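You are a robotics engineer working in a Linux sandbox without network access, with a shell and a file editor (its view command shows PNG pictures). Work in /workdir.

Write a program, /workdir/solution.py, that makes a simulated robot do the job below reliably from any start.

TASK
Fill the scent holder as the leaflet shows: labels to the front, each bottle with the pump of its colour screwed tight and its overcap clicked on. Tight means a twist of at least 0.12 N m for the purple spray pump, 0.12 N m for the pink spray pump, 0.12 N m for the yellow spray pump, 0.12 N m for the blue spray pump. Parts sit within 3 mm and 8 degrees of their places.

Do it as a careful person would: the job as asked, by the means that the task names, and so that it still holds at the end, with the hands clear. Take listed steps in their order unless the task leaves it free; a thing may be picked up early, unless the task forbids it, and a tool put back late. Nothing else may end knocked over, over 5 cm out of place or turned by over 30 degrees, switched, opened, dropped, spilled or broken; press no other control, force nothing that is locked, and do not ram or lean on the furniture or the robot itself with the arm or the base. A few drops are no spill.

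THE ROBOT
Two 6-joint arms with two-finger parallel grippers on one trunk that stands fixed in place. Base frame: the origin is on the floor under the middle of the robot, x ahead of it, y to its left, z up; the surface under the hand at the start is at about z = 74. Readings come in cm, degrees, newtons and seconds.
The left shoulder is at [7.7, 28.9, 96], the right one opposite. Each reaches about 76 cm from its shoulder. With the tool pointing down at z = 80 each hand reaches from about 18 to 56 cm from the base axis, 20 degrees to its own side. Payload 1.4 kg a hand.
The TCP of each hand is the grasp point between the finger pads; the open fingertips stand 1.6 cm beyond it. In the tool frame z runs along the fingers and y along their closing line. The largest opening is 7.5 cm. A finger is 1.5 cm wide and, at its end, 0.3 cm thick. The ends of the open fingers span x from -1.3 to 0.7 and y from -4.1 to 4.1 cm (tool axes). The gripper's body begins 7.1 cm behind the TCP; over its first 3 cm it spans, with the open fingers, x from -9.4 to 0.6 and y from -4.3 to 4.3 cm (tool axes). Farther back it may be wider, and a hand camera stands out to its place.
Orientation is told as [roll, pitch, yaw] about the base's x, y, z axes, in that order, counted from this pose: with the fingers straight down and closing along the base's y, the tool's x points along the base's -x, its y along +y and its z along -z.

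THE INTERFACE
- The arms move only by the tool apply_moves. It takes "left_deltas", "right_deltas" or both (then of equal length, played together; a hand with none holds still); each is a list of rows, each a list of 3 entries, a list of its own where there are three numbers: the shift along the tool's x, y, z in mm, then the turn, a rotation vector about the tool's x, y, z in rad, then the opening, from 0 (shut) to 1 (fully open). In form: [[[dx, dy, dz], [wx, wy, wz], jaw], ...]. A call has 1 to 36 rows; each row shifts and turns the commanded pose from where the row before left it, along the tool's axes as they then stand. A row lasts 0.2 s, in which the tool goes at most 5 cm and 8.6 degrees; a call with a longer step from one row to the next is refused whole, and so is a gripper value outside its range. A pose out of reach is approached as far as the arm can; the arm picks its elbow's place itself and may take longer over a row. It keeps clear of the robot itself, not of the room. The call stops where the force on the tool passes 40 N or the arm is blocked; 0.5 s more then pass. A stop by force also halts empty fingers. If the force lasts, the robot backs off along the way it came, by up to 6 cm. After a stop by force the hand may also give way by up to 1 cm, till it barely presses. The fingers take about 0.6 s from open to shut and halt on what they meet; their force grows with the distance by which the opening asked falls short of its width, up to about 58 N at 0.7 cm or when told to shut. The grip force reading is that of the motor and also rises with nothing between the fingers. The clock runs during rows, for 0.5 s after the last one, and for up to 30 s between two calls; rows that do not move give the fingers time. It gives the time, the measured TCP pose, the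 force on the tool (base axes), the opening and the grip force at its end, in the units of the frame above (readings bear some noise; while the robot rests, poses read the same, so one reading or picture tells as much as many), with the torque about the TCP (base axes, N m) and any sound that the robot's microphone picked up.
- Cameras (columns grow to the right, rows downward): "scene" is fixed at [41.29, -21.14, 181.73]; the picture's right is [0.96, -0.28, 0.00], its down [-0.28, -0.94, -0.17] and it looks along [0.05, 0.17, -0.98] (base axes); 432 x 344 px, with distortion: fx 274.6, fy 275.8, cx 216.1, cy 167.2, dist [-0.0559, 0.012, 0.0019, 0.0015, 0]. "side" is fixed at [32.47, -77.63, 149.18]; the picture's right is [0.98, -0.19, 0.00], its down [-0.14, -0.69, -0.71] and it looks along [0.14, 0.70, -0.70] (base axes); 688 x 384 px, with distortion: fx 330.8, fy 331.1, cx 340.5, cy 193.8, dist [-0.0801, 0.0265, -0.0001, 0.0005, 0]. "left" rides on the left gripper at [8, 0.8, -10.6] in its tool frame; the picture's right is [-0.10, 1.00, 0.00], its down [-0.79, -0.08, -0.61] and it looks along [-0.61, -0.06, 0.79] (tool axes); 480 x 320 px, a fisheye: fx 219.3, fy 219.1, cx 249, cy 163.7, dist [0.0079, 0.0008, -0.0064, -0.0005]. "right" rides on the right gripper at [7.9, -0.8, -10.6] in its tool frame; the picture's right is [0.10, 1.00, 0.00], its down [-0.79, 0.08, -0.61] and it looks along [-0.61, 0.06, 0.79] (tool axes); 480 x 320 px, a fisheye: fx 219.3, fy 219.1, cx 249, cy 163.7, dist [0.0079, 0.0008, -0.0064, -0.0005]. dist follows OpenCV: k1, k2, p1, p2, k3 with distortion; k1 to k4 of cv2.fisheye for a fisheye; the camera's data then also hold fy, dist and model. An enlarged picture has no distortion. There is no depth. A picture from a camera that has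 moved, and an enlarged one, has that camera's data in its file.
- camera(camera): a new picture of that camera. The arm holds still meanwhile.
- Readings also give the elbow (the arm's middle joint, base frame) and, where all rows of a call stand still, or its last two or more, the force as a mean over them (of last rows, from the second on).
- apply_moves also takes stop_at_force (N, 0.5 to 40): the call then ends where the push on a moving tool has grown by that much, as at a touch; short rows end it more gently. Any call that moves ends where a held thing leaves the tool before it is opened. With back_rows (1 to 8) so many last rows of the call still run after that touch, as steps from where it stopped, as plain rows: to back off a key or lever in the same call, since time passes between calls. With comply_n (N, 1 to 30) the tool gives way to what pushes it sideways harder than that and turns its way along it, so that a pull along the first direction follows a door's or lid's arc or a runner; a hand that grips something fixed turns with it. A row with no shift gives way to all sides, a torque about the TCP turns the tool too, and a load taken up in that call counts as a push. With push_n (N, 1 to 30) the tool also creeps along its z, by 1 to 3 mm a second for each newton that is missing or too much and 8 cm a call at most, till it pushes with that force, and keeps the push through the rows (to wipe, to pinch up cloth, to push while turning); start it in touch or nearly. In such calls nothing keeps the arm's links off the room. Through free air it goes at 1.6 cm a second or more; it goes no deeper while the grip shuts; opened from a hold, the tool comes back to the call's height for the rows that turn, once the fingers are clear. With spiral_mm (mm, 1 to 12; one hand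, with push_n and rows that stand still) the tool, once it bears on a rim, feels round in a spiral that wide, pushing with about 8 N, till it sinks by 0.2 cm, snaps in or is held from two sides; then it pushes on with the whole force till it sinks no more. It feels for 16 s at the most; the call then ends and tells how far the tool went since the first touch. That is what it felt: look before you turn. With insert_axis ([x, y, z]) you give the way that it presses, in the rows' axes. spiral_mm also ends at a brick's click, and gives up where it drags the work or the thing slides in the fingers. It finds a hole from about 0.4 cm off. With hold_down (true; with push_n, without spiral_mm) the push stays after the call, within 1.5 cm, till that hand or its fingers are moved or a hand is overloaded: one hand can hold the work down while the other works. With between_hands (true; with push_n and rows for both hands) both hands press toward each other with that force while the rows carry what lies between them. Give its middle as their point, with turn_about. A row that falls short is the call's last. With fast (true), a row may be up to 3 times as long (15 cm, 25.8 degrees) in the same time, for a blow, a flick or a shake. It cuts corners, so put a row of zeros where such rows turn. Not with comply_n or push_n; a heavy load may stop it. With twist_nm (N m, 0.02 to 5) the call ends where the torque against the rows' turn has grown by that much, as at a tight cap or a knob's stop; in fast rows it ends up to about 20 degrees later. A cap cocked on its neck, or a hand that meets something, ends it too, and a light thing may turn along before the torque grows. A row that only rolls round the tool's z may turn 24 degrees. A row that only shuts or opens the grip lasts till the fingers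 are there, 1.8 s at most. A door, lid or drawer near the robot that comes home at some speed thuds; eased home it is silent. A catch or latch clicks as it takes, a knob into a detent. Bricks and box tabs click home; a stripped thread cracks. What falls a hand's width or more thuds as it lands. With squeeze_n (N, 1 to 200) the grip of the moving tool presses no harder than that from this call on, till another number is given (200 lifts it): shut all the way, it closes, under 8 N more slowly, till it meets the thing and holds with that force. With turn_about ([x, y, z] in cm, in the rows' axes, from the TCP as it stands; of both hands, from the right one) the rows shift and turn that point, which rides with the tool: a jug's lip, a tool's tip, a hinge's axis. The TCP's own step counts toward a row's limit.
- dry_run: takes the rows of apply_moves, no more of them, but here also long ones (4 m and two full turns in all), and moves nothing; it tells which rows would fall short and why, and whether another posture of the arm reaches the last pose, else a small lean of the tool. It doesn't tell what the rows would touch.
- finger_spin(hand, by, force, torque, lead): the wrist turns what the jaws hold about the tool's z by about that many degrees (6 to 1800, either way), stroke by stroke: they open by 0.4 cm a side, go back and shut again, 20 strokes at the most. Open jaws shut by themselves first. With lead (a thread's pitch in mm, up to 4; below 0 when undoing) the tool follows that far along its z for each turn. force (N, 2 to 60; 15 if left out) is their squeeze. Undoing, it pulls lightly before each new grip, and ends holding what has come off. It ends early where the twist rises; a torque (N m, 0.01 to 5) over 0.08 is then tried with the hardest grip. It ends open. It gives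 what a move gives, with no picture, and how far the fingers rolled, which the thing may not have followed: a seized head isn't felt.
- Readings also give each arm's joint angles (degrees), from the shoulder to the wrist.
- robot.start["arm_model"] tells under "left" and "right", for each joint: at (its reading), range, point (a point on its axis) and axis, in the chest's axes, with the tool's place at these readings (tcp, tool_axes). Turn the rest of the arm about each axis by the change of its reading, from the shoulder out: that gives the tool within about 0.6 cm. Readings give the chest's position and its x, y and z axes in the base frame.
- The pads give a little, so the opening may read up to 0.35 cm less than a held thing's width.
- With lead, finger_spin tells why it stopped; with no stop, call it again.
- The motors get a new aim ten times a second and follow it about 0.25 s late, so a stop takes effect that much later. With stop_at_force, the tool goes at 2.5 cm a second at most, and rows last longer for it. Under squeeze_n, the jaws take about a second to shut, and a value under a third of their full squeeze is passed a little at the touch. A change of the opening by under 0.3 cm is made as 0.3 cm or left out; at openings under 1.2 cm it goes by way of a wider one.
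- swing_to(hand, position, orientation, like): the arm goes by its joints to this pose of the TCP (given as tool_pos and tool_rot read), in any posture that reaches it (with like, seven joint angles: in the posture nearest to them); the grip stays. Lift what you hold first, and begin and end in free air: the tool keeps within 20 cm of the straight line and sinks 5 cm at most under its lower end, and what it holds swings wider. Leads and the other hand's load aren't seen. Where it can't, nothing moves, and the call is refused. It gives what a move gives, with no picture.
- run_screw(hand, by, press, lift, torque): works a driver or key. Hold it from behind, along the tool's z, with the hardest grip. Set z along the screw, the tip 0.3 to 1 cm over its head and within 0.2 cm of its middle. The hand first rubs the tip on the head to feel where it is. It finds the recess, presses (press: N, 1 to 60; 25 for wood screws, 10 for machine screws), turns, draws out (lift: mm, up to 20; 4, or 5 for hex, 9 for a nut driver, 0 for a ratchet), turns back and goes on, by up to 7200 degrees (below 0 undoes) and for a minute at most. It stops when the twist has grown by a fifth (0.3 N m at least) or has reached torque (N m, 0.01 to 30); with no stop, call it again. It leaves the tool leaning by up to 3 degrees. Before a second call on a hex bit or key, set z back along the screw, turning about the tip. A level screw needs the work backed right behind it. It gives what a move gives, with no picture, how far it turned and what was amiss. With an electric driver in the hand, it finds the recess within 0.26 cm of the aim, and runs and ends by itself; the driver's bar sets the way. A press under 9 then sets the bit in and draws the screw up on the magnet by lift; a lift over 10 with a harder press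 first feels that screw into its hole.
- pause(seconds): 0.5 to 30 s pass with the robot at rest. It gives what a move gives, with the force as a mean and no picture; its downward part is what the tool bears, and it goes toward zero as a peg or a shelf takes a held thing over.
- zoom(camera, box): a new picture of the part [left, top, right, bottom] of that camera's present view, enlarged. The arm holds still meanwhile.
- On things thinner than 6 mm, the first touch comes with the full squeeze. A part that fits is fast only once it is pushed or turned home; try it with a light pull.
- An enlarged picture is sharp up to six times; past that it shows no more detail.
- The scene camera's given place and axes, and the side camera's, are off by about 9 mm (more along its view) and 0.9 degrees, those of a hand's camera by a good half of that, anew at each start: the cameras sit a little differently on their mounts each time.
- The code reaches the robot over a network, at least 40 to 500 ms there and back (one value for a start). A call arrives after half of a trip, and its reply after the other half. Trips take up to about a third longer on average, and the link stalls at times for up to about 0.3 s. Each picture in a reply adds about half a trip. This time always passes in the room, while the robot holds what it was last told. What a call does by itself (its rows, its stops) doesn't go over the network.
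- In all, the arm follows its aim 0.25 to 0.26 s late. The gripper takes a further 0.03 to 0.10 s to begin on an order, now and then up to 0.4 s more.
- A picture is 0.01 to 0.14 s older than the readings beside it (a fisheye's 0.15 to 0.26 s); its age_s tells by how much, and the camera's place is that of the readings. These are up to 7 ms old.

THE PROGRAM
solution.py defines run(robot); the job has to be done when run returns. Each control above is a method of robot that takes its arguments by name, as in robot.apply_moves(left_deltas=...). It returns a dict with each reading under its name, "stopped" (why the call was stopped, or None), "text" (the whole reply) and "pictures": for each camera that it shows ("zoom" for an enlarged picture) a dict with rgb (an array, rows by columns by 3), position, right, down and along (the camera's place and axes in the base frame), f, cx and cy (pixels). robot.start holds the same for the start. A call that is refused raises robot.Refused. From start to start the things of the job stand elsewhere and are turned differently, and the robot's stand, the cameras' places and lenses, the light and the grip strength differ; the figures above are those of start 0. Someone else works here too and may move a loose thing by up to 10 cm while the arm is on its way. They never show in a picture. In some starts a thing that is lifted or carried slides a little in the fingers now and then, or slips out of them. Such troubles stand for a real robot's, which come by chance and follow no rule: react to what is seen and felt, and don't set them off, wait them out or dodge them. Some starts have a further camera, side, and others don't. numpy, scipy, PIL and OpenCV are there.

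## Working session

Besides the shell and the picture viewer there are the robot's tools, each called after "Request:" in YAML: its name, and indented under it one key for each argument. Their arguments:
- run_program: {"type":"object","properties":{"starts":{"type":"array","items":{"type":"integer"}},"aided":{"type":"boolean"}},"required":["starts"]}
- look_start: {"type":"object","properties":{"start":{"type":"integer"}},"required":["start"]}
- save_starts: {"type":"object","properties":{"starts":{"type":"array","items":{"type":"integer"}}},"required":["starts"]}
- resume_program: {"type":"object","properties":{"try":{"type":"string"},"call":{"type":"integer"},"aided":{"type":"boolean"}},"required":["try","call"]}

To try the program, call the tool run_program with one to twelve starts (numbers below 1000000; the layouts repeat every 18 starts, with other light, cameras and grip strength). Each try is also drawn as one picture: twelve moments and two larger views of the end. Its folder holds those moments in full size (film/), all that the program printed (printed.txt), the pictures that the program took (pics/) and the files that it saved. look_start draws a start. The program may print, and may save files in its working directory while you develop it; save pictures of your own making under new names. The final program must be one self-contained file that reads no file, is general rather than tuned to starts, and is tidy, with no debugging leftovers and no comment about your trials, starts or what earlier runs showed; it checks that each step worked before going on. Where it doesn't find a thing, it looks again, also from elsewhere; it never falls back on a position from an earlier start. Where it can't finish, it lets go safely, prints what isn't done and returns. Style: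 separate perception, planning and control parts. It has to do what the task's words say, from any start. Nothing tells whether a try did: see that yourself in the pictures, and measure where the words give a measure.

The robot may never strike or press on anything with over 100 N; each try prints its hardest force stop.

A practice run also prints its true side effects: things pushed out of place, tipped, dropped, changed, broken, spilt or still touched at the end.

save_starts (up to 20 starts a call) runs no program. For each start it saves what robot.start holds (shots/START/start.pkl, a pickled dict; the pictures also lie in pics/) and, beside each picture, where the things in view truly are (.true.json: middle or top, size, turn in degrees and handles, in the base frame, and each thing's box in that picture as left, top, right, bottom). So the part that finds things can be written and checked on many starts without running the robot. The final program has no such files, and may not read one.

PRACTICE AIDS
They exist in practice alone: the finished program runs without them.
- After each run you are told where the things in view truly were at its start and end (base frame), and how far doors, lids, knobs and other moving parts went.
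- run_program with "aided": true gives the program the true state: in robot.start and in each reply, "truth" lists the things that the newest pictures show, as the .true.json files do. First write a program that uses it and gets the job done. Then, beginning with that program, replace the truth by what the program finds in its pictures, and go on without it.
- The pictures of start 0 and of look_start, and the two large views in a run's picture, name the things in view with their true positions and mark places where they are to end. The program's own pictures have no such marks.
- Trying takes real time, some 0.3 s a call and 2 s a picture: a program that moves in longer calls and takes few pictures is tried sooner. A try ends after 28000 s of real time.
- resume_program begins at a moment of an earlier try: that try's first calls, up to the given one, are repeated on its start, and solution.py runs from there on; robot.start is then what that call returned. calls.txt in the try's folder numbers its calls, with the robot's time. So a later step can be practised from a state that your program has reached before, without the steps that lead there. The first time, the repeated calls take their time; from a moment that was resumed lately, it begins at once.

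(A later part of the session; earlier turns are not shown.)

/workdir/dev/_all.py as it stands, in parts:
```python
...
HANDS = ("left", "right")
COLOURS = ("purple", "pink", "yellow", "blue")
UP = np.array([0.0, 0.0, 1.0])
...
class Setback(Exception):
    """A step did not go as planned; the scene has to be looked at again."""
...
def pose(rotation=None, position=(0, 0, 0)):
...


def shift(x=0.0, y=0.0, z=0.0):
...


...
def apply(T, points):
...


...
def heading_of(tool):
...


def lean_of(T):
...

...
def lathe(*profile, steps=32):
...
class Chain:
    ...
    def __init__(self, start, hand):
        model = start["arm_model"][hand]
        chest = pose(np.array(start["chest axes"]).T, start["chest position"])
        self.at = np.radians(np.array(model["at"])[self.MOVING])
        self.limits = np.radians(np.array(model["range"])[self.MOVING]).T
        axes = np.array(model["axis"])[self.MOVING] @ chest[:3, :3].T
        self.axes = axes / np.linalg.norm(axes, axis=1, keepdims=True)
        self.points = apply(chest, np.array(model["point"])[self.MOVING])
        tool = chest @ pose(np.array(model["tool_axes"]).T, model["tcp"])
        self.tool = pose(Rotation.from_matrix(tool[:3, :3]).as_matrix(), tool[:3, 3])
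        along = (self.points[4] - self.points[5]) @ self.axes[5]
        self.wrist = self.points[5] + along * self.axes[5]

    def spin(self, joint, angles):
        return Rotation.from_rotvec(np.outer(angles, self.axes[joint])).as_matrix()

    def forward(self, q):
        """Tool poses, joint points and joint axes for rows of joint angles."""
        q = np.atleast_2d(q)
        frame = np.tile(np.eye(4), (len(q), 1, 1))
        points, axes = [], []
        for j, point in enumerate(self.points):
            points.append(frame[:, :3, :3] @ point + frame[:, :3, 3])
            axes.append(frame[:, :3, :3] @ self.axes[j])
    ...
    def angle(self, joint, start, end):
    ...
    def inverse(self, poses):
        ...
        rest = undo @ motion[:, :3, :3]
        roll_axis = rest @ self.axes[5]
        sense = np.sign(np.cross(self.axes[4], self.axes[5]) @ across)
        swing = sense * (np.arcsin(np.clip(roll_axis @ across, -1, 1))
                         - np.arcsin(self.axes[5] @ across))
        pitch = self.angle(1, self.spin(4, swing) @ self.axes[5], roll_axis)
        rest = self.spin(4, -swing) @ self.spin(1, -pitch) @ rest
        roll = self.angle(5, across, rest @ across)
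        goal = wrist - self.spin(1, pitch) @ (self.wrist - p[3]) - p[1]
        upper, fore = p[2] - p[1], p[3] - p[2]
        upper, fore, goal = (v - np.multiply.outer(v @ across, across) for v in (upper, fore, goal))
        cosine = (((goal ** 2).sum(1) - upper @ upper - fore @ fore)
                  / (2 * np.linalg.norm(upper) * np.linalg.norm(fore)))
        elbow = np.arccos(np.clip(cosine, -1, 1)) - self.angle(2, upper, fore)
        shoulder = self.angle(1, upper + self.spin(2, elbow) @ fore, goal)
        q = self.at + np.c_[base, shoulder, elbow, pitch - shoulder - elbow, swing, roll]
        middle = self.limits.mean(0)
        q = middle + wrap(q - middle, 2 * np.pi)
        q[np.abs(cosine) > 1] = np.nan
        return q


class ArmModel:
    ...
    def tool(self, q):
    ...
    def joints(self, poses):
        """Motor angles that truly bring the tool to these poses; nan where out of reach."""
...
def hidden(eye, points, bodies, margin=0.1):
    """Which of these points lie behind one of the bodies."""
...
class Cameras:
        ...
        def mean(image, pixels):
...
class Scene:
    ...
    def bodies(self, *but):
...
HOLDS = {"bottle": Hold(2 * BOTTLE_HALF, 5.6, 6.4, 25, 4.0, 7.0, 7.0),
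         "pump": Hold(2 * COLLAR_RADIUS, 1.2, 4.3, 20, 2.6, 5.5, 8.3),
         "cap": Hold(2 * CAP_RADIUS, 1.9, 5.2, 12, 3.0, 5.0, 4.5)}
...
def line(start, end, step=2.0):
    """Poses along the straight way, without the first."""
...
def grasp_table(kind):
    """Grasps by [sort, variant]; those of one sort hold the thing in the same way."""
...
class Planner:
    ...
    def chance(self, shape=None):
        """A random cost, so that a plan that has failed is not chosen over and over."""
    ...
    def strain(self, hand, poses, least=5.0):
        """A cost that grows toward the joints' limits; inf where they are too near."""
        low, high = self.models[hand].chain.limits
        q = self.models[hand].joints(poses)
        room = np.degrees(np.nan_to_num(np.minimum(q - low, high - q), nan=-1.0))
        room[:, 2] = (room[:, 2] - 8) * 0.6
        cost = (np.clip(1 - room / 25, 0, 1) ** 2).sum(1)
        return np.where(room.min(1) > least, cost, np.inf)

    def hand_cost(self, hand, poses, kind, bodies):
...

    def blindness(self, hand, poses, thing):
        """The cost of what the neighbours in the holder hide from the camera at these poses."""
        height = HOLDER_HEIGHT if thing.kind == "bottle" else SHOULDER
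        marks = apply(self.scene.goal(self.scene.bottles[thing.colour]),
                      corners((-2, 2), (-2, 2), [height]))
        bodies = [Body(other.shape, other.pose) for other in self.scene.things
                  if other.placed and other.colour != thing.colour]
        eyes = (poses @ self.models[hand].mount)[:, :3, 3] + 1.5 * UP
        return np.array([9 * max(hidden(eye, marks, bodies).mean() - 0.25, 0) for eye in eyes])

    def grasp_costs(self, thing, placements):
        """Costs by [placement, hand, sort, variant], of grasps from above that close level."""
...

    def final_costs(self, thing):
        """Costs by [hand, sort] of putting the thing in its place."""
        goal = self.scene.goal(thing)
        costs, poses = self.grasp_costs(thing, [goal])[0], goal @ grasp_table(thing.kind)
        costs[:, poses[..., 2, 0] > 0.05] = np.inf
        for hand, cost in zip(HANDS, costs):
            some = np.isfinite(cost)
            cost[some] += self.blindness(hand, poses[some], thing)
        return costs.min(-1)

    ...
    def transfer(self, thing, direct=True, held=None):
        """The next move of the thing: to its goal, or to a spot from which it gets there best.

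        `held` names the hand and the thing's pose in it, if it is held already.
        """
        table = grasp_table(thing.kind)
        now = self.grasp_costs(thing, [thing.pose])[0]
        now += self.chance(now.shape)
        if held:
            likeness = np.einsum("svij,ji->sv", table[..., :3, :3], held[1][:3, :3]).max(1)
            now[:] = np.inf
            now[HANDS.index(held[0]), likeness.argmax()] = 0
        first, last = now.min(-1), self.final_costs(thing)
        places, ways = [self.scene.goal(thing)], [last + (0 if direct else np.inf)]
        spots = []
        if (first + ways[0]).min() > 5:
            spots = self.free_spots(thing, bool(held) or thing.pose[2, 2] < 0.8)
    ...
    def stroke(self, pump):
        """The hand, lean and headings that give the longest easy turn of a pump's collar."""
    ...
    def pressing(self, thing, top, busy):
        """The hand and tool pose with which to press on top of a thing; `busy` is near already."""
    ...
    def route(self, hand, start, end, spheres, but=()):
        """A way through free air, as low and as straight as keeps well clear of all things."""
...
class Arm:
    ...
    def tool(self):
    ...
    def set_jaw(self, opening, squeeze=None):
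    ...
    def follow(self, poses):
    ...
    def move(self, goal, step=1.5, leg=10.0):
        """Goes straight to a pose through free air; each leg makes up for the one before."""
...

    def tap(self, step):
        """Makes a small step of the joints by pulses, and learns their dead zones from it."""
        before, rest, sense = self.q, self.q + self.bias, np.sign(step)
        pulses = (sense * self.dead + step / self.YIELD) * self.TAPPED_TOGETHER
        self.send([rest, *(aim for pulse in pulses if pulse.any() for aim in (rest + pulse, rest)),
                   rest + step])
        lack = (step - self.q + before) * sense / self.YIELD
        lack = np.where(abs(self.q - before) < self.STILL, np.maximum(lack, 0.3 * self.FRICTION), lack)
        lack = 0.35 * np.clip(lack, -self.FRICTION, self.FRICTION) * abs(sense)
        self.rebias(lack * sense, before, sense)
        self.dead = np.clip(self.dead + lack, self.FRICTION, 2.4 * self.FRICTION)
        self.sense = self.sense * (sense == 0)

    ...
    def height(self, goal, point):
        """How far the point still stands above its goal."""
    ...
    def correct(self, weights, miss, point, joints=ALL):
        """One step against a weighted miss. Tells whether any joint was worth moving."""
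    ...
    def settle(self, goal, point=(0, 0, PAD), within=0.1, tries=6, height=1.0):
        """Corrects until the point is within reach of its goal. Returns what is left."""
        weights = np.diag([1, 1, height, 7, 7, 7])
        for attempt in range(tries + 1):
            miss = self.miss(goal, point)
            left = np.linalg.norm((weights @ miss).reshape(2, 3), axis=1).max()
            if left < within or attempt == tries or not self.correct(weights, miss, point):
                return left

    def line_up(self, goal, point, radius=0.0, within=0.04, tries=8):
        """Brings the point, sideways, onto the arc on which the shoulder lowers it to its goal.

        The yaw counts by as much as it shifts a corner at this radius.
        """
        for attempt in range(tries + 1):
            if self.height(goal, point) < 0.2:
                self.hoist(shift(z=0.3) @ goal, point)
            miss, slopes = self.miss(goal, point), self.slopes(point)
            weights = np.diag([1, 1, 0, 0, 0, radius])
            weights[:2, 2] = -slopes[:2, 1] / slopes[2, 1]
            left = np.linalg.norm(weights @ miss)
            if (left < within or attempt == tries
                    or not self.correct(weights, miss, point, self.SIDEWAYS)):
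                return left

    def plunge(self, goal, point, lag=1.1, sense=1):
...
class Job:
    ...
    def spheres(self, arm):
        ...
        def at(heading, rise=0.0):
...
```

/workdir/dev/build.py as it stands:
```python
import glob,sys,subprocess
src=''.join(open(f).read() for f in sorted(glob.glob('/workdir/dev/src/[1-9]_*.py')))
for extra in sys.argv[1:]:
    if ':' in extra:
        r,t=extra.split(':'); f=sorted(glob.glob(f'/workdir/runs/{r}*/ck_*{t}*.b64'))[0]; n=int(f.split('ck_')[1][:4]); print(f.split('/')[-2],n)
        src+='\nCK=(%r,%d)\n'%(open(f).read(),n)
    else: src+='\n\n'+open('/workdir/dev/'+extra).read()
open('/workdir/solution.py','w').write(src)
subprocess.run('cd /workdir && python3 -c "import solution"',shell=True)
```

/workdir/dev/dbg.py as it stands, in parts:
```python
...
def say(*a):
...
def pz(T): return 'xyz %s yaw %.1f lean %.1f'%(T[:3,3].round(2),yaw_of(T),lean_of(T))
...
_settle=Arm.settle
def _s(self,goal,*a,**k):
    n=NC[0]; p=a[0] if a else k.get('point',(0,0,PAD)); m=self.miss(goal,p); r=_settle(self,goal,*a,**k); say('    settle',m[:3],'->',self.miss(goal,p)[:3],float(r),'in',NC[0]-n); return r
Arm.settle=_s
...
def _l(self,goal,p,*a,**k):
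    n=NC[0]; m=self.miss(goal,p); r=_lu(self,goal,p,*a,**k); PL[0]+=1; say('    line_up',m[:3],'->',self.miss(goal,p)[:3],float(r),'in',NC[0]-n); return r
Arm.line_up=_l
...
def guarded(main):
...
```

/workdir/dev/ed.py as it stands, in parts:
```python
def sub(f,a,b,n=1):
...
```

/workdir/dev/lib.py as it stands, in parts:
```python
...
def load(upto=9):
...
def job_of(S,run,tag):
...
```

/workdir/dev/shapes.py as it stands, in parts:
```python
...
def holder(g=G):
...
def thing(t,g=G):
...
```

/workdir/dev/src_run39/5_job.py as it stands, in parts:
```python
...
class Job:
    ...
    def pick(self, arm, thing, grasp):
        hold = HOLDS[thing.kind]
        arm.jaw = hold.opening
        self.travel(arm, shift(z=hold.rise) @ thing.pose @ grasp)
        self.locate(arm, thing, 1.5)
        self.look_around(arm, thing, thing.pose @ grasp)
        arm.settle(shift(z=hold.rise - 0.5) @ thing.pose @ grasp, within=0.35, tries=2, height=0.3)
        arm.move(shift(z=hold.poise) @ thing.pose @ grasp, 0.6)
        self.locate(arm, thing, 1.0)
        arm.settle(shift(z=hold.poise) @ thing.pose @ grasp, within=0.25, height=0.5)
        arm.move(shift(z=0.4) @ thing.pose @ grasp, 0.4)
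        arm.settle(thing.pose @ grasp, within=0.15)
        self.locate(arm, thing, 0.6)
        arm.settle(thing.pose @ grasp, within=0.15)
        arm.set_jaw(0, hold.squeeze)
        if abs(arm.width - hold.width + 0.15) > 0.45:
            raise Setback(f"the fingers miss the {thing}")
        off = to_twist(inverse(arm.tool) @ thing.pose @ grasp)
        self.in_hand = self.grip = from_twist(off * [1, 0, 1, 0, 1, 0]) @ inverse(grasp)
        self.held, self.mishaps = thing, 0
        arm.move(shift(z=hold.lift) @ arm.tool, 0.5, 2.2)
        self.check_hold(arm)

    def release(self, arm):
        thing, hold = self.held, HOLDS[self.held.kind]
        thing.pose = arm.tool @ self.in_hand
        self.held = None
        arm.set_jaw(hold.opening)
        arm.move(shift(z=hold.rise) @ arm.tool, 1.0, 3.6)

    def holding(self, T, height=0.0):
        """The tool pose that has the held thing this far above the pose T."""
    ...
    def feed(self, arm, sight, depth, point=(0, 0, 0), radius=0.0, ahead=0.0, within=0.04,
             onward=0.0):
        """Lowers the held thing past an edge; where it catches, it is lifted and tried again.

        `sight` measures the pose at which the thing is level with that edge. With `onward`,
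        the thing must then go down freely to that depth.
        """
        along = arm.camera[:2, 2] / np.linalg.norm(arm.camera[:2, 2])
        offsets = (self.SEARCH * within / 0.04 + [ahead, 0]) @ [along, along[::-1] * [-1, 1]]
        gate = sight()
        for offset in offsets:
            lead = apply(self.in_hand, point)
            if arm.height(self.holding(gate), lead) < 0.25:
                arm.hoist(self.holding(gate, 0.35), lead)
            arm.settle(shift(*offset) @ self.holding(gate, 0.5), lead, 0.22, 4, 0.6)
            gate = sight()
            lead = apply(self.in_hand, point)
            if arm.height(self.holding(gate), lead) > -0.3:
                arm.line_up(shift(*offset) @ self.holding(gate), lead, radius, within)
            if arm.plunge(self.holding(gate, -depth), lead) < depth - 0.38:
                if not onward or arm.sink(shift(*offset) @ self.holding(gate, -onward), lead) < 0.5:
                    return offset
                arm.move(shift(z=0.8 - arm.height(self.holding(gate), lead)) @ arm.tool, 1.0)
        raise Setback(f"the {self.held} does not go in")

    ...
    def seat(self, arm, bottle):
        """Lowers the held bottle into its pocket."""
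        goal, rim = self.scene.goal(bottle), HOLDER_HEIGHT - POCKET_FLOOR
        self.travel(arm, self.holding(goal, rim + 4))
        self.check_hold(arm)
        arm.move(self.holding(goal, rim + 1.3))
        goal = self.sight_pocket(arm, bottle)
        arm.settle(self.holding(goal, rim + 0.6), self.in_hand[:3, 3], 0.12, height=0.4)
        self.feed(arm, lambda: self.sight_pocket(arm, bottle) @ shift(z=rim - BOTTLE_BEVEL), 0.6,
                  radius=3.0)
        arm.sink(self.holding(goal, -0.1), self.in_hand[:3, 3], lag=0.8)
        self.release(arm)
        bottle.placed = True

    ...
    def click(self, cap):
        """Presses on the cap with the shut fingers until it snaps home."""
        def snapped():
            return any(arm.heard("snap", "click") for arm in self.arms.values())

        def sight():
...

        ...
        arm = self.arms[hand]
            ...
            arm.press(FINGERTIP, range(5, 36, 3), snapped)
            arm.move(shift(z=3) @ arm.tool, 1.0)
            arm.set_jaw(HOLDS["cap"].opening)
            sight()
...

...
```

```bash
cd /workdir/dev; cat ed.py; python3 t22.py > /tmp/t22_old.txt; python3 - <<'E'
from ed import sub
# chain: reach margin
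sub('g','''        self.wrist = self.points[5] + along * self.axes[5]
''','''        self.wrist = self.points[5] + along * self.axes[5]
        self.upper, self.fore = self.in_plane(np.diff(self.points[1:4], axis=0))
        self.links = np.linalg.norm([self.upper, self.fore], axis=1)
        self.straight = self.at[2] - self.angle(2, self.upper, self.fore)

    def in_plane(self, vectors):
        return vectors - np.multiply.outer(vectors @ self.axes[1], self.axes[1])

    def spare_reach(self, q):
        """How much farther the arm could stretch from each row of joint angles."""
        return self.links.sum() * (1 - np.cos((q[:, 2] - self.straight) / 2))
''')
sub('g','''        goal = wrist - self.spin(1, pitch) @ (self.wrist - p[3]) - p[1]
        upper, fore = p[2] - p[1], p[3] - p[2]
        upper, fore, goal = (v - np.multiply.outer(v @ across, across) for v in (upper, fore, goal))
        cosine = (((goal ** 2).sum(1) - upper @ upper - fore @ fore)
                  / (2 * np.linalg.norm(upper) * np.linalg.norm(fore)))
        elbow = np.arccos(np.clip(cosine, -1, 1)) - self.angle(2, upper, fore)
        shoulder = self.angle(1, upper + self.spin(2, elbow) @ fore, goal)
''','''        goal = self.in_plane(wrist - self.spin(1, pitch) @ (self.wrist - p[3]) - p[1])
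        cosine = ((goal ** 2).sum(1) - self.links @ self.links) / (2 * self.links.prod())
        elbow = np.arccos(np.clip(cosine, -1, 1)) + self.straight - self.at[2]
        shoulder = self.angle(1, self.upper + self.spin(2, elbow) @ self.fore, goal)
''')
sub('l','''        low, high = self.models[hand].chain.limits
        q = self.models[hand].joints(poses)
        room = np.degrees(np.nan_to_num(np.minimum(q - low, high - q), nan=-1.0))
        room[:, 2] = (room[:, 2] - 8) * 0.6
        cost = (np.clip(1 - room / 25, 0, 1) ** 2).sum(1)
        return np.where(room.min(1) > least, cost, np.inf)
''','''        model = self.models[hand]
        low, high = model.chain.limits
        q = model.joints(poses)
        both = np.array([q, q + model.errors[:6]])
        room = np.degrees(np.minimum(both - low, high - both)).min(0)
        room[:, 2] = np.minimum(0.6 * (room[:, 2] - 8), 10 * model.chain.spare_reach(q))
        room = np.nan_to_num(room, nan=-1.0)
        cost = np.clip(1 - room / 25, 0, 1) ** 2 @ [1, 1, 2.5, 1.5, 1, 1]
        return np.where(room.min(1) > least, cost, np.inf)
''')
sub('l','''    def blindness(self, hand, poses, thing):
''','''    def unseen(self, hand, poses, marks, bodies):
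        """The share of these marks that the bodies hide from the hand's camera at each pose."""
        eyes = (poses @ self.models[hand].mount)[:, :3, 3]
        return np.array([hidden(eye, marks, bodies).mean() for eye in eyes])

    def blindness(self, hand, poses, thing):
''')
sub('l','''        eyes = (poses @ self.models[hand].mount)[:, :3, 3] + 1.5 * UP
        return np.array([9 * max(hidden(eye, marks, bodies).mean() - 0.25, 0) for eye in eyes])
''','''        return 9 * np.maximum(self.unseen(hand, shift(z=1.5) @ poses, marks, bodies) - 0.25, 0)
''')
sub('l','''    def final_costs(self, thing):
''','''    def first_costs(self, thing):
        """Costs by [hand, sort, variant] of taking the thing, in plain sight, from where it is."""
        costs, poses = self.grasp_costs(thing, [thing.pose])[0], thing.pose @ grasp_table(thing.kind)
        hold = HOLDS[thing.kind]
        marks = apply(thing.pose, lathe(*[(hold.width / 2, hold.height + z) for z in (-0.5, 1)],
                                        steps=8))
        for hand, cost in zip(HANDS, costs):
            some = np.isfinite(cost)
            cost[some] += 6 * self.unseen(hand, poses[some], marks, self.scene.bodies(thing))
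        return costs + self.chance(costs.shape)

    def final_costs(self, thing):
''')
sub('l','''        table = grasp_table(thing.kind)
        now = self.grasp_costs(thing, [thing.pose])[0]
        now += self.chance(now.shape)
''','''        table, now = grasp_table(thing.kind), self.first_costs(thing)
''')
E
time python3 t22.py > /tmp/t22_new.txt; diff /tmp/t22_old.txt /tmp/t22_new.txt | cut -c1-200; grep -c ">" /tmp/t22_old.txt /tmp/t22_new.txt; grep "FAIL\|UNDONE" /tmp/t22_new.txt
```

```text
def sub(f,a,b,n=1):
    f={'g':'src/1_geometry.py','p':'src/2_perception.py','l':'src/3_planning.py','c':'src/4_control.py','j':'src/5_job.py'}.get(f,f)
    s=open(f).read(); assert s.count(a)>=1,(f,a); assert n==0 or s.count(a)==n,(f,a,s.count(a)); open(f,'w').write(s.replace(a,b))
2,3c2,3
<  | pu l:h-14/l15 | pi l:h-13/l30> r:h30/l25 | ye r:h103/l30 | bl l:h-22/l50
<  | pu r:h-8/l30 | pi r:h-8/l20 | ye r:h-8/l25 | bl r:h2/l20
---
>  | pu l:h-14/l15 | pi l:h-13/l30> r:h30/l25 | ye r:h103/l30 | bl l:h-22/l55
>  | pu r:h-8/l30 | pi r:h-8/l25 | ye r:h-8/l25 | bl r:h2/l20
6c6
<  | pu l:h-3/l35 | pi r:h96/l30 | ye l:h-17/l30 | bl r:h18/l45
---
>  | pu l:h-3/l40 | pi r:h96/l30 | ye r:h73/l50 | bl r:h18/l45
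11,12c11,12
<  | pu r:h2/l40 | pi r:h2/l30 | ye r:h2/l25 | bl r:h2/l20
<  | pu r:h-33/l40 | pi r:h71/l30 | ye r:h-64/l20 | bl r:h97/l15
---
>  | pu r:h2/l40 | pi r:h2/l30 | ye r:h2/l25 | bl r:h22/l25
>  | pu r:h-43/l40 | pi r:h71/l30 | ye r:h-64/l20 | bl r:h97/l15
14c14
<  | pu l:h-32/l20 | pi l:h-43/l25 | ye r:h32/l25 | bl l:h-12/l25> r:h45/l15
---
>  | pu l:h-32/l20 | pi l:h-43/l25 | ye r:h32/l25 | bl l:h-12/l25> r:h105/l15
16c16
<  | pu r:h57/l30 | pi r:h-94/l25 | ye r:h-39/l20 | bl r:h32/l15
---
>  | pu r:h67/l35 | pi r:h-94/l25 | ye r:h-39/l20 | bl r:h32/l15
18,19c18,19
<  | pu l:h-5/l25 | pi r:h61/l35 | ye l:h-30/l30 | bl l:h-43/l45
<  | pu r:h22/l35 | pi r:h-48/l25 | ye r:h-38/l25 | bl r:h2/l15
---
>  | pu l:h-5/l30 | pi l:h-29/l20 | ye l:h-30/l30 | bl l:h-43/l45
>  | pu r:h22/l35 | pi r:h12/l30 | ye r:h-38/l25 | bl r:h2/l15
22,23c22,23
<  | pu l:h29/l20 | pi l:h0/l20 | ye l:h35/l25 | bl l:h-61/l45
<  | pu r:h37/l35 | pi r:h-33/l25 | ye r:h-13/l30 | bl r:h-23/l20
---
>  | pu l:h29/l20 | pi l:h0/l20 | ye l:h35/l30 | bl l:h-61/l45
>  | pu r:h27/l40 | pi r:h27/l30 | ye r:h-23/l35 | bl r:h-23/l20
26c26
<  | pu l:h41/l15 | pi l:h0/l30 | ye l:h-89/l40 | bl l:h3/l60
---
>  | pu l:h41/l15 | pi l:h0/l30 | ye l:h-89/l45 | bl l:h3/l65
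30c30
<  | pu l:h23/l25 | pi l:h-122/l15 | ye l:h70/l30 | bl l:h20/l10> r:h-45/l10
---
>  | pu l:h23/l25 | pi l:h-122/l20 | ye l:h70/l30 | bl l:h20/l10> r:h135/l15
32c32
<  | pu l:h-55/l20 | pi r:h67/l25 | ye r:h-43/l15 | bl r:h-3/l15
---
>  | pu l:h-65/l25 | pi r:h67/l25 | ye r:h-73/l20 | bl r:h-3/l15
34c34
<  | pu FAIL | pi l:h113/l0 | ye l:h45/l15 | bl l:h-78/l45> r:h30/l15 | pu l:h-12/l45
---
>  | pu FAIL | pi l:h113/l0 | ye l:h45/l15 | bl l:h-78/l55> r:h-60/l15 | pu l:h-12/l45
36c36
<  | pu l:h-55/l35 | pi r:h78/l30 | ye l:h18/l35 | bl r:h35/l15
---
>  | pu l:h-55/l35 | pi r:h78/l35 | ye l:h18/l35 | bl r:h35/l15
38,40c38,40
<  | pu l:h38/l35 | pi l:h-43/l15 | ye l:h56/l20 | bl l:h17/l5> r:h45/l25
<  | pu r:h47/l50 | pi r:h-53/l40 | ye r:h-3/l40 | bl r:h7/l25
<  | pu l:h-54/l20 | pi r:h-65/l35 | ye r:h-44/l30 | bl r:h15/l20
---
>  | pu l:h38/l40 | pi l:h47/l25> l:h-135/l15 | ye l:h56/l0> r:h105/l35 | bl l:h17/l5> r:h45/l25
>  | pu r:h47/l50 | pi r:h-53/l40 | ye r:h7/l45 | bl r:h-23/l30
>  | pu l:h-54/l20 | pi r:h-55/l40 | ye r:h-44/l30 | bl r:h15/l20
42c42
<  | pu l:h10/l15 | pi l:h-43/l15 | ye l:h-1/l25 | bl l:h5/l35> r:h135/l15
---
>  | pu l:h10/l20 | pi l:h-43/l15 | ye l:h-1/l25 | bl l:h5/l40> r:h135/l15
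47c47
<  | pu r:h-17/l25 | pi r:h-17/l25 | ye r:h-17/l20 | bl r:h-7/l20
---
>  | pu r:h-7/l30 | pi r:h-17/l25 | ye r:h-17/l20 | bl r:h3/l25
52c52
<  | pu l:h-58/l35 | pi r:h-15/l30 | ye r:h20/l20 | bl r:h-38/l15
---
>  | pu l:h-58/l35 | pi r:h-65/l35 | ye r:h30/l25 | bl r:h-38/l15
54,55c54,55
<  | pu l:h61/l25 | pi r:h109/l25 | ye l:h-19/l0> r:h30/l10 | bl r:h17/l40
<  | pu r:h-59/l25 | pi r:h1/l20 | ye r:h-9/l25 | bl r:h-39/l20
---
>  | pu l:h61/l25 | pi r:h109/l25 | ye l:h-19/l0> r:h30/l15 | bl r:h17/l45
>  | pu r:h-9/l30 | pi r:h1/l20 | ye r:h-9/l25 | bl r:h-39/l20
58,60c58,60
<  | pu l:h37/l50 | pi l:h-4/l10 | ye l:h-11/l25 | bl l:h-37/l20
<  | pu r:h-43/l50 | pi r:h-23/l40 | ye r:h-33/l30 | bl r:h7/l25
<  | pu l:h-50/l35 | pi l:h-67/l45 | ye l:h-24/l15 | bl r:h-64/l20
---
>  | pu l:h37/l50 | pi l:h-4/l10 | ye l:h-11/l25 | bl l:h-37/l25
>  | pu r:h-43/l55 | pi r:h-33/l45 | ye r:h17/l35 | bl r:h7/l25
>  | pu l:h-40/l40 | pi l:h-67/l45 | ye l:h-24/l15 | bl l:h-54/l25
62,64c62,64
<  | pu l:h38/l15 | pi l:h-100/l5> r:h-30/l15 | ye r:h87/l45 | bl r:h68/l40
<  | pu r:h-24/l20 | pi r:h-14/l25 | ye r:h6/l20 | bl r:h-4/l20
<  | pu r:h-106/l20 | pi r:h-73/l15 | ye r:h33/l10 | bl r:h-94/l10
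---
>  | pu l:h38/l15 | pi l:h-100/l5> r:h30/l15 | ye r:h87/l50 | bl r:h68/l40
>  | pu r:h-24/l20 | pi r:h-24/l30 | ye r:h6/l20 | bl r:h-4/l25
>  | pu r:h-106/l20 | pi r:h47/l40 | ye r:h33/l10 | bl r:h-94/l10
66,68c66,68
<  | pu l:h28/l35 | pi l:h-33/l15 | ye l:h19/l20 | bl l:h-79/l30
<  | pu r:h-25/l45 | pi r:h45/l35 | ye r:h-5/l25 | bl r:h-5/l20
<  | pu l:h-49/l25 | pi r:h74/l30 | ye r:h15/l20 | bl r:h-45/l15
---
>  | pu l:h28/l40 | pi l:h-33/l10 | ye l:h19/l20 | bl l:h-79/l35
>  | pu r:h-25/l45 | pi r:h45/l35 | ye r:h-5/l25 | bl r:h-5/l25
>  | pu l:h-49/l25 | pi r:h74/l35 | ye r:h75/l25 | bl r:h-45/l15
70,71c70,71
<  | pu l:h-8/l20 | pi r:h71/l20 | ye r:h57/l45 | bl r:h77/l30
<  | pu r:h-2/l25 | pi r:h-22/l20 | ye r:h-22/l25 | bl r:h-12/l20
---
>  | pu l:h-8/l20 | pi r:h71/l25 | ye r:h57/l50 | bl r:h-13/l50
>  | pu r:h-2/l25 | pi r:h-22/l20 | ye r:h-2/l30 | bl r:h-12/l20
/tmp/t22_old.txt:8
/tmp/t22_new.txt:8
 | pu FAIL | pi l:h113/l0 | ye l:h45/l15 | bl l:h-78/l55> r:h-60/l15 | pu l:h-12/l45
real	0m38.105s
user	1m11.549s
sys	0m0.879s
```

```bash
cd /workdir/dev; cat > t40.py <<'E'
import lib,numpy as np,glob,pickle
S=lib.load()
from sol import *
def fresh(job):
    for h,m in job.calibration.models.items():
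        c=m.chain; c.upper,c.fore=c.in_plane(np.diff(c.points[1:4],axis=0)); c.links=np.linalg.norm([c.upper,c.fore],axis=1); c.straight=c.at[2]-c.angle(2,c.upper,c.fore)
    return job
if __name__=='__main__':
  for d in sorted(glob.glob('/workdir/runs/039_*')):
    job=fresh(lib.job_of(S,d.split('/')[-1],'cal')); sc,P=job.scene,job.planner; out=d[-7:]+' %s'%sc.holder.pose[:2,3].round()
    for t in sc.bottles.values(): t.pose=sc.goal(t); t.placed=True
    for c in COLOURS:
        t=sc.pumps[c]; t.pose=sc.goal(t)@shift(z=.6); t.placed=True
        s=P.stroke(t); out+=' | %s l%d %d..%d'%(s.hand[0],s.lean,s.first,s.last)
    out+='\n     '
    for c in COLOURS:
        t=sc.caps[c]; t.pose=sc.goal(t); t.placed=True
        h,T=P.pressing(t,apply(t.pose,(0,0,3)),'right'); q=P.models[h].joints(shift(z=3)@T)
        out+=' | %s h%.0f l%.0f spare %.1f pitch %.0f'%(h[0],heading_of(T),180-lean_of(T),P.models[h].chain.spare_reach(q)[0],np.degrees(q[0,3]+P.models[h].errors[3]))
    print(out)
E
python3 t40.py
```

```text
start10 [47.  4.] | l l15 85..-125 | l l15 70..-130 | l l25 40..-110 | r l15 130..-70
      | l h-20 l10 spare 4.6 pitch 67 | l h-30 l15 spare 4.1 pitch 63 | r h40 l20 spare 3.1 pitch 62 | r h30 l15 spare 4.5 pitch 64
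start13 [49. -6.] | l l30 45..-105 | r l30 110..-45 | r l15 120..-70 | r l15 120..-90
      | l h-30 l20 spare 3.0 pitch 62 | r h30 l20 spare 2.8 pitch 62 | r h30 l15 spare 3.8 pitch 64 | r h20 l10 spare 4.2 pitch 69
start14 [49.  9.] | l l15 95..-120 | l l15 80..-120 | l l25 50..-110 | r l35 105..-40
      | l h-10 l10 spare 4.5 pitch 68 | l h-20 l15 spare 4.6 pitch 62 | l h-30 l15 spare 1.8 pitch 70 | r h30 l20 spare 1.7 pitch 66
start15 [ 47. -11.] | r l30 115..-40 | r l15 130..-75 | r l15 125..-85 | r l15 115..-95
      | r h40 l20 spare 3.0 pitch 61 | r h30 l10 spare 2.3 pitch 73 | r h20 l10 spare 5.0 pitch 66 | r h10 l10 spare 6.8 pitch 63
start16 [49.  4.] | l l15 85..-125 | l l15 55..-110 | l l30 35..-105 | r l20 105..-50
      | l h-20 l10 spare 3.2 pitch 71 | l h-30 l15 spare 2.8 pitch 67 | r h40 l25 spare 2.9 pitch 56 | r h30 l15 spare 2.0 pitch 70
start17 [ 47. -11.] | r l25 110..-40 | r l15 130..-70 | r l15 125..-85 | r l15 115..-95
      | r h40 l20 spare 2.6 pitch 62 | r h30 l15 spare 3.9 pitch 64 | r h20 l10 spare 4.6 pitch 67 | r h10 l10 spare 6.3 pitch 64
start18 [46. -6.] | l l10 60..-125 | r l20 115..-50 | r l15 135..-80 | r l15 125..-90
      | l h-30 l15 spare 2.9 pitch 67 | r h30 l15 spare 2.1 pitch 69 | r h30 l10 spare 3.3 pitch 71 | r h20 l10 spare 5.7 pitch 65
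_start2 [49. -2.] | l l25 55..-105 | l l40 40..-105 | r l15 110..-50 | r l15 130..-80
      | l h-30 l15 spare 2.3 pitch 69 | r h40 l25 spare 2.8 pitch 57 | r h30 l15 spare 2.0 pitch 70 | r h20 l10 spare 2.9 pitch 72
start21 [48. -6.] | l l20 50..-115 | r l25 110..-45 | r l15 125..-75 | r l15 125..-90
      | l h-30 l15 spare 2.3 pitch 69 | r h30 l20 spare 3.1 pitch 61 | r h30 l15 spare 4.1 pitch 64 | r h20 l10 spare 4.4 pitch 68
start28 [47.  4.] | l l15 85..-125 | l l15 75..-130 | l l30 40..-115 | r l15 130..-70
      | l h-20 l10 spare 4.7 pitch 67 | l h-30 l15 spare 4.1 pitch 63 | r h40 l20 spare 3.1 pitch 62 | r h30 l15 spare 4.6 pitch 64
_start3 [48. -6.] | l l15 50..-115 | r l25 110..-45 | r l15 125..-75 | r l15 125..-90
      | l h-30 l15 spare 2.4 pitch 69 | r h30 l20 spare 3.0 pitch 61 | r h30 l15 spare 4.1 pitch 64 | r h20 l10 spare 4.3 pitch 68
_start8 [47.  4.] | l l15 85..-125 | l l15 70..-125 | l l30 40..-110 | r l15 125..-70
      | l h-20 l10 spare 4.4 pitch 68 | l h-30 l15 spare 3.8 pitch 65 | r h40 l20 spare 2.6 pitch 63 | r h30 l15 spare 3.9 pitch 65
```

```bash
cd /workdir/dev; python3 - <<'E'
from ed import sub
sub('c','''    def tap(self, step):
''','''    def rise(self, height, step=1.0, leg=10.0):
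        """Goes straight up by this much, or as far as the arm reaches."""
        way = line(self.tool, shift(z=height) @ self.tool, 0.5)
        reached = way[self.chain.spare_reach(self.model.joints(way)) > 0.05]
        if len(reached):
            self.move(reached[-1], step, leg)

    def tap(self, step):
''')
sub('c','''        """Corrects until the point is within reach of its goal. Returns what is left."""
        weights = np.diag([1, 1, height, 7, 7, 7])
        for attempt in range(tries + 1):
            miss = self.miss(goal, point)
            left = np.linalg.norm((weights @ miss).reshape(2, 3), axis=1).max()
            if left < within or attempt == tries or not self.correct(weights, miss, point):
                return left
''','''        """Corrects until the point is this near its goal; after some tries, less will do."""
        weights = np.diag([1, 1, height, 7, 7, 7])
        for enough in [within] * tries + [0.4] * 4 + [0.8]:
            miss = self.miss(goal, point)
            left = np.linalg.norm((weights @ miss).reshape(2, 3), axis=1).max()
            if left < enough or not self.correct(weights, miss, point):
                return
        raise Setback(f"the {self.hand} hand does not get to its pose")
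''')
sub('c','''            left = np.linalg.norm(weights @ miss)
            if (left < within or attempt == tries
                    or not self.correct(weights, miss, point, self.SIDEWAYS)):
                return left
''','''            if (np.linalg.norm(weights @ miss) < within or attempt == tries
                    or not self.correct(weights, miss, point, self.SIDEWAYS)):
                return
''')
sub('j','''        arm.move(shift(z=hold.lift) @ arm.tool, 0.5, 2.2)''','''        arm.rise(hold.lift, 0.5, 2.2)''')
sub('j','''        arm.move(shift(z=hold.rise) @ arm.tool, 1.0, 3.6)''','''        arm.rise(hold.rise, leg=3.6)''')
sub('j','''                arm.move(shift(z=0.8 - arm.height(self.holding(gate), lead)) @ arm.tool, 1.0)''','''                arm.rise(0.8 - arm.height(self.holding(gate), lead))''')
sub('j','''            arm.move(shift(z=3) @ arm.tool, 1.0)
''','''            arm.rise(3)
''')
sub('j','''0.6,
                  radius=3.0)''','''0.6,
                  radius=3.0, ahead=-0.06)''')
sub('dbg.py','''r=_settle(self,goal,*a,**k); say('    settle',m[:3],'->',self.miss(goal,p)[:3],float(r),'in',NC[0]-n); return r''','''_settle(self,goal,*a,**k); r=np.linalg.norm(self.miss(goal,p)[:3]*[1,1,a[3] if len(a)>3 else k.get('height',1)]); say('    settle',m[:3],'->',self.miss(goal,p)[:3],float(r),'in',NC[0]-n)''')
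sub('dbg.py','''say('    line_up',m[:3],'->',self.miss(goal,p)[:3],float(r),'in',NC[0]-n); return r''','''say('    line_up',m[:3],'->',self.miss(goal,p)[:3],'in',NC[0]-n)''')
E
grep -n "settle(\|line_up(" src/5_job.py; cat x1.py; ls x*.py; cat x14.py; cat t23.py; cat t24.py
```

```text
309:        arm.settle(shift(z=hold.rise - 0.5) @ thing.pose @ grasp, within=0.35, tries=2, height=0.3)
312:        arm.settle(shift(z=hold.poise) @ thing.pose @ grasp, within=0.25, height=0.5)
314:        arm.settle(thing.pose @ grasp, within=0.15)
316:        arm.settle(thing.pose @ grasp, within=0.15)
347:        arm.settle(self.holding(spot, 1.3), middle, 0.2, height=0.5)
374:            arm.settle(shift(*offset) @ self.holding(gate, 0.5), lead, 0.22, 4, 0.6)
378:                arm.line_up(shift(*offset) @ self.holding(gate), lead, radius, within)
405:        arm.settle(self.holding(goal, rim + 0.6), self.in_hand[:3, 3], 0.12, height=0.4)
476:        arm.settle(at(stroke.first, 2.5), within=0.25, height=0.3)
482:            arm.settle(at(headings[0]), within=0.13)
546:            arm.settle(shift(z=0.6) @ tool, FINGERTIP, 0.22)
547:            arm.line_up(tool, FINGERTIP, within=0.1)
run=guarded(run)
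x1.py
x10.py
x11.py
x12.py
x13.py
x14.py
x2.py
x3.py
x4.py
x5.py
x6.py
x7.py
x8.py
x9.py
@guarded
def run(robot):
    job=restore(robot,*CK); sc=job.scene; arm=job.arms['right']
    arm.move(shift(z=2)@arm.tool); out=[]; rng=np.random.default_rng(0)
    say(np.degrees(arm.bias),np.degrees(arm.band))
    for pair in ((0,3),(2,4),(1,5)):
        e=np.zeros(6); e[list(pair)]=1; q0=arm.q.copy()
        for k in range(44):
            sense=np.where(abs(arm.q-q0)>np.radians(1.0),-np.sign(arm.q-q0),rng.choice([-1,1],6))
            a=sense*e*arm.FRICTION*rng.uniform(1.0,3.6,6); before=arm.q; rest=arm.q+arm.bias
            arm.send([rest,rest+a,rest,rest]); out.append((pair,a,arm.q-before))
    pickle.dump(out,open('pulse.pkl','wb'))
import lib,time,numpy as np,sys,copy
S=lib.load()
from sol import *
def tz(T): return 'xyz %s head %.0f lean %.0f'%(T[:3,3].round(1),heading_of(T),180-lean_of(T))
def pz(T): return 'xyz %s yaw %.0f lean %.0f'%(T[:3,3].round(1),yaw_of(T),lean_of(T))
rng=np.random.default_rng(0)
for step,tag,ri in ((0,'purplebottle',1),(1,'purplepump',0),(2,'purplecap',1),(2,'purplecap',2)):
    for trial in range(7):
        job=lib.job_of(S,'037_start0',tag); sc=job.scene
        t=sc.parts('pink')[step]
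        while 1:
            xy=rng.uniform([30,-45 if step else -15],[62,10 if step else 40])
            t.pose=standing(*xy,rng.uniform(0,360))@RESTS[t.kind][ri][0]
            if step==0 and ri==1: t.pose=t.pose@turn('Z',90*rng.integers(4))
            if gaps(t.pose[None],load_spheres(t.kind,np.eye(4)),sc.bodies(t),floor=0).min()>0.5: break
        t.label_odds=np.array([8.,0,0,0]); print(t,pz(t.pose),'axis',t.pose[:3,2].round(2))
        for k in range(5):
            t0=time.time()
            try: p=job.planner.transfer(t)
            except Setback as e: print('    FAIL',t,e); break
            print('    ',p.hand,tz(t.pose@p.grasp),'|',('final '+(tz(p.goal@p.grasp))) if p.final else pz(p.goal),'%.1fs'%(time.time()-t0))
            t.pose=p.goal
            if p.final: break
import lib,time,numpy as np,sys,copy
S=lib.load()
from sol import *
np.set_printoptions(precision=1,suppress=True,linewidth=200)
def show(name,c,kind):
    for h,row in zip(HANDS,c):
        ok=np.nonzero(np.isfinite(row))[0]
        print('  ',name,h,[((int(LEANS[k//4]),int(k%4*90)) if kind=='bottle' else int(LEANS[k]),round(float(row[k]),1)) for k in ok])
def case(step,tag,ri,xy,yaw,roll=0):
    job=lib.job_of(S,'037_start0',tag); sc=job.scene; P=job.planner
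    t=sc.parts('pink')[step]; t.pose=standing(*xy,yaw)@RESTS[t.kind][ri][0]@turn('Z',roll)
    print(t,xy,yaw)
    show('now',P.grasp_costs(t,[t.pose])[0].min(-1),t.kind)
    if step: show('final',P.final_costs(t),t.kind)
    spots=P.free_spots(t,True); c=P.grasp_costs(t,spots).min(-1); ly=np.array([is_lying(s) for s in spots])
    if step: show('lying',c[ly].min(0),t.kind)
case(0,'purplebottle',1,(53.4,14.8),-23)
case(0,'purplebottle',1,(34,22),-127)
case(0,'purplebottle',1,(42,40),-7)
case(0,'purplebottle',1,(37,19),30)
case(1,'purplepump',0,(60.5,-17.5),153)
case(2,'purplecap',1,(61,-44),-49)
case(2,'purplecap',1,(61,7),54)
case(2,'purplecap',2,(47.9,-29),54)
case(2,'purplecap',2,(38.8,-6),54)
```

```bash
cd /workdir/dev; cat > x20.py <<'E'
# practice only: let things fall in transit, to exercise the recovery
_go=Job.go; DROPS={}; RNG=[None]
def _g(self,arm,goal):
    if RNG[0] is None:
        RNG[0]=np.random.default_rng(int(abs(self.cameras.robot.start['left_tool_pos'][0])*1000)+SEED)
        for kind,n in COUNTS:
            for c in RNG[0].permutation(COLOURS)[:n]: DROPS[kind,str(c)]=RNG[0].uniform(0.1,0.9)
    key=self.held and (self.held.kind,self.held.colour)
    if key in DROPS and arm is self.busy:
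        f=DROPS.pop(key); way=self.planner.route(arm.hand,arm.tool,goal,self.spheres(arm),[self.held])
        arm.follow(way[:max(1,int(f*len(way)))]); say('DROP',self.held,pz(arm.tool@self.in_hand))
        arm.set_jaw(arm.width+0.8); arm.set_jaw(0); raise Setback('test drop')
    return _go(self,arm,goal)
Job.go=_g
SEED=0; COUNTS=(('bottle',0),('pump',1),('cap',2))
run=guarded(run)
E
python3 build.py dbg.py x20.py
```

```text
(no output)
```

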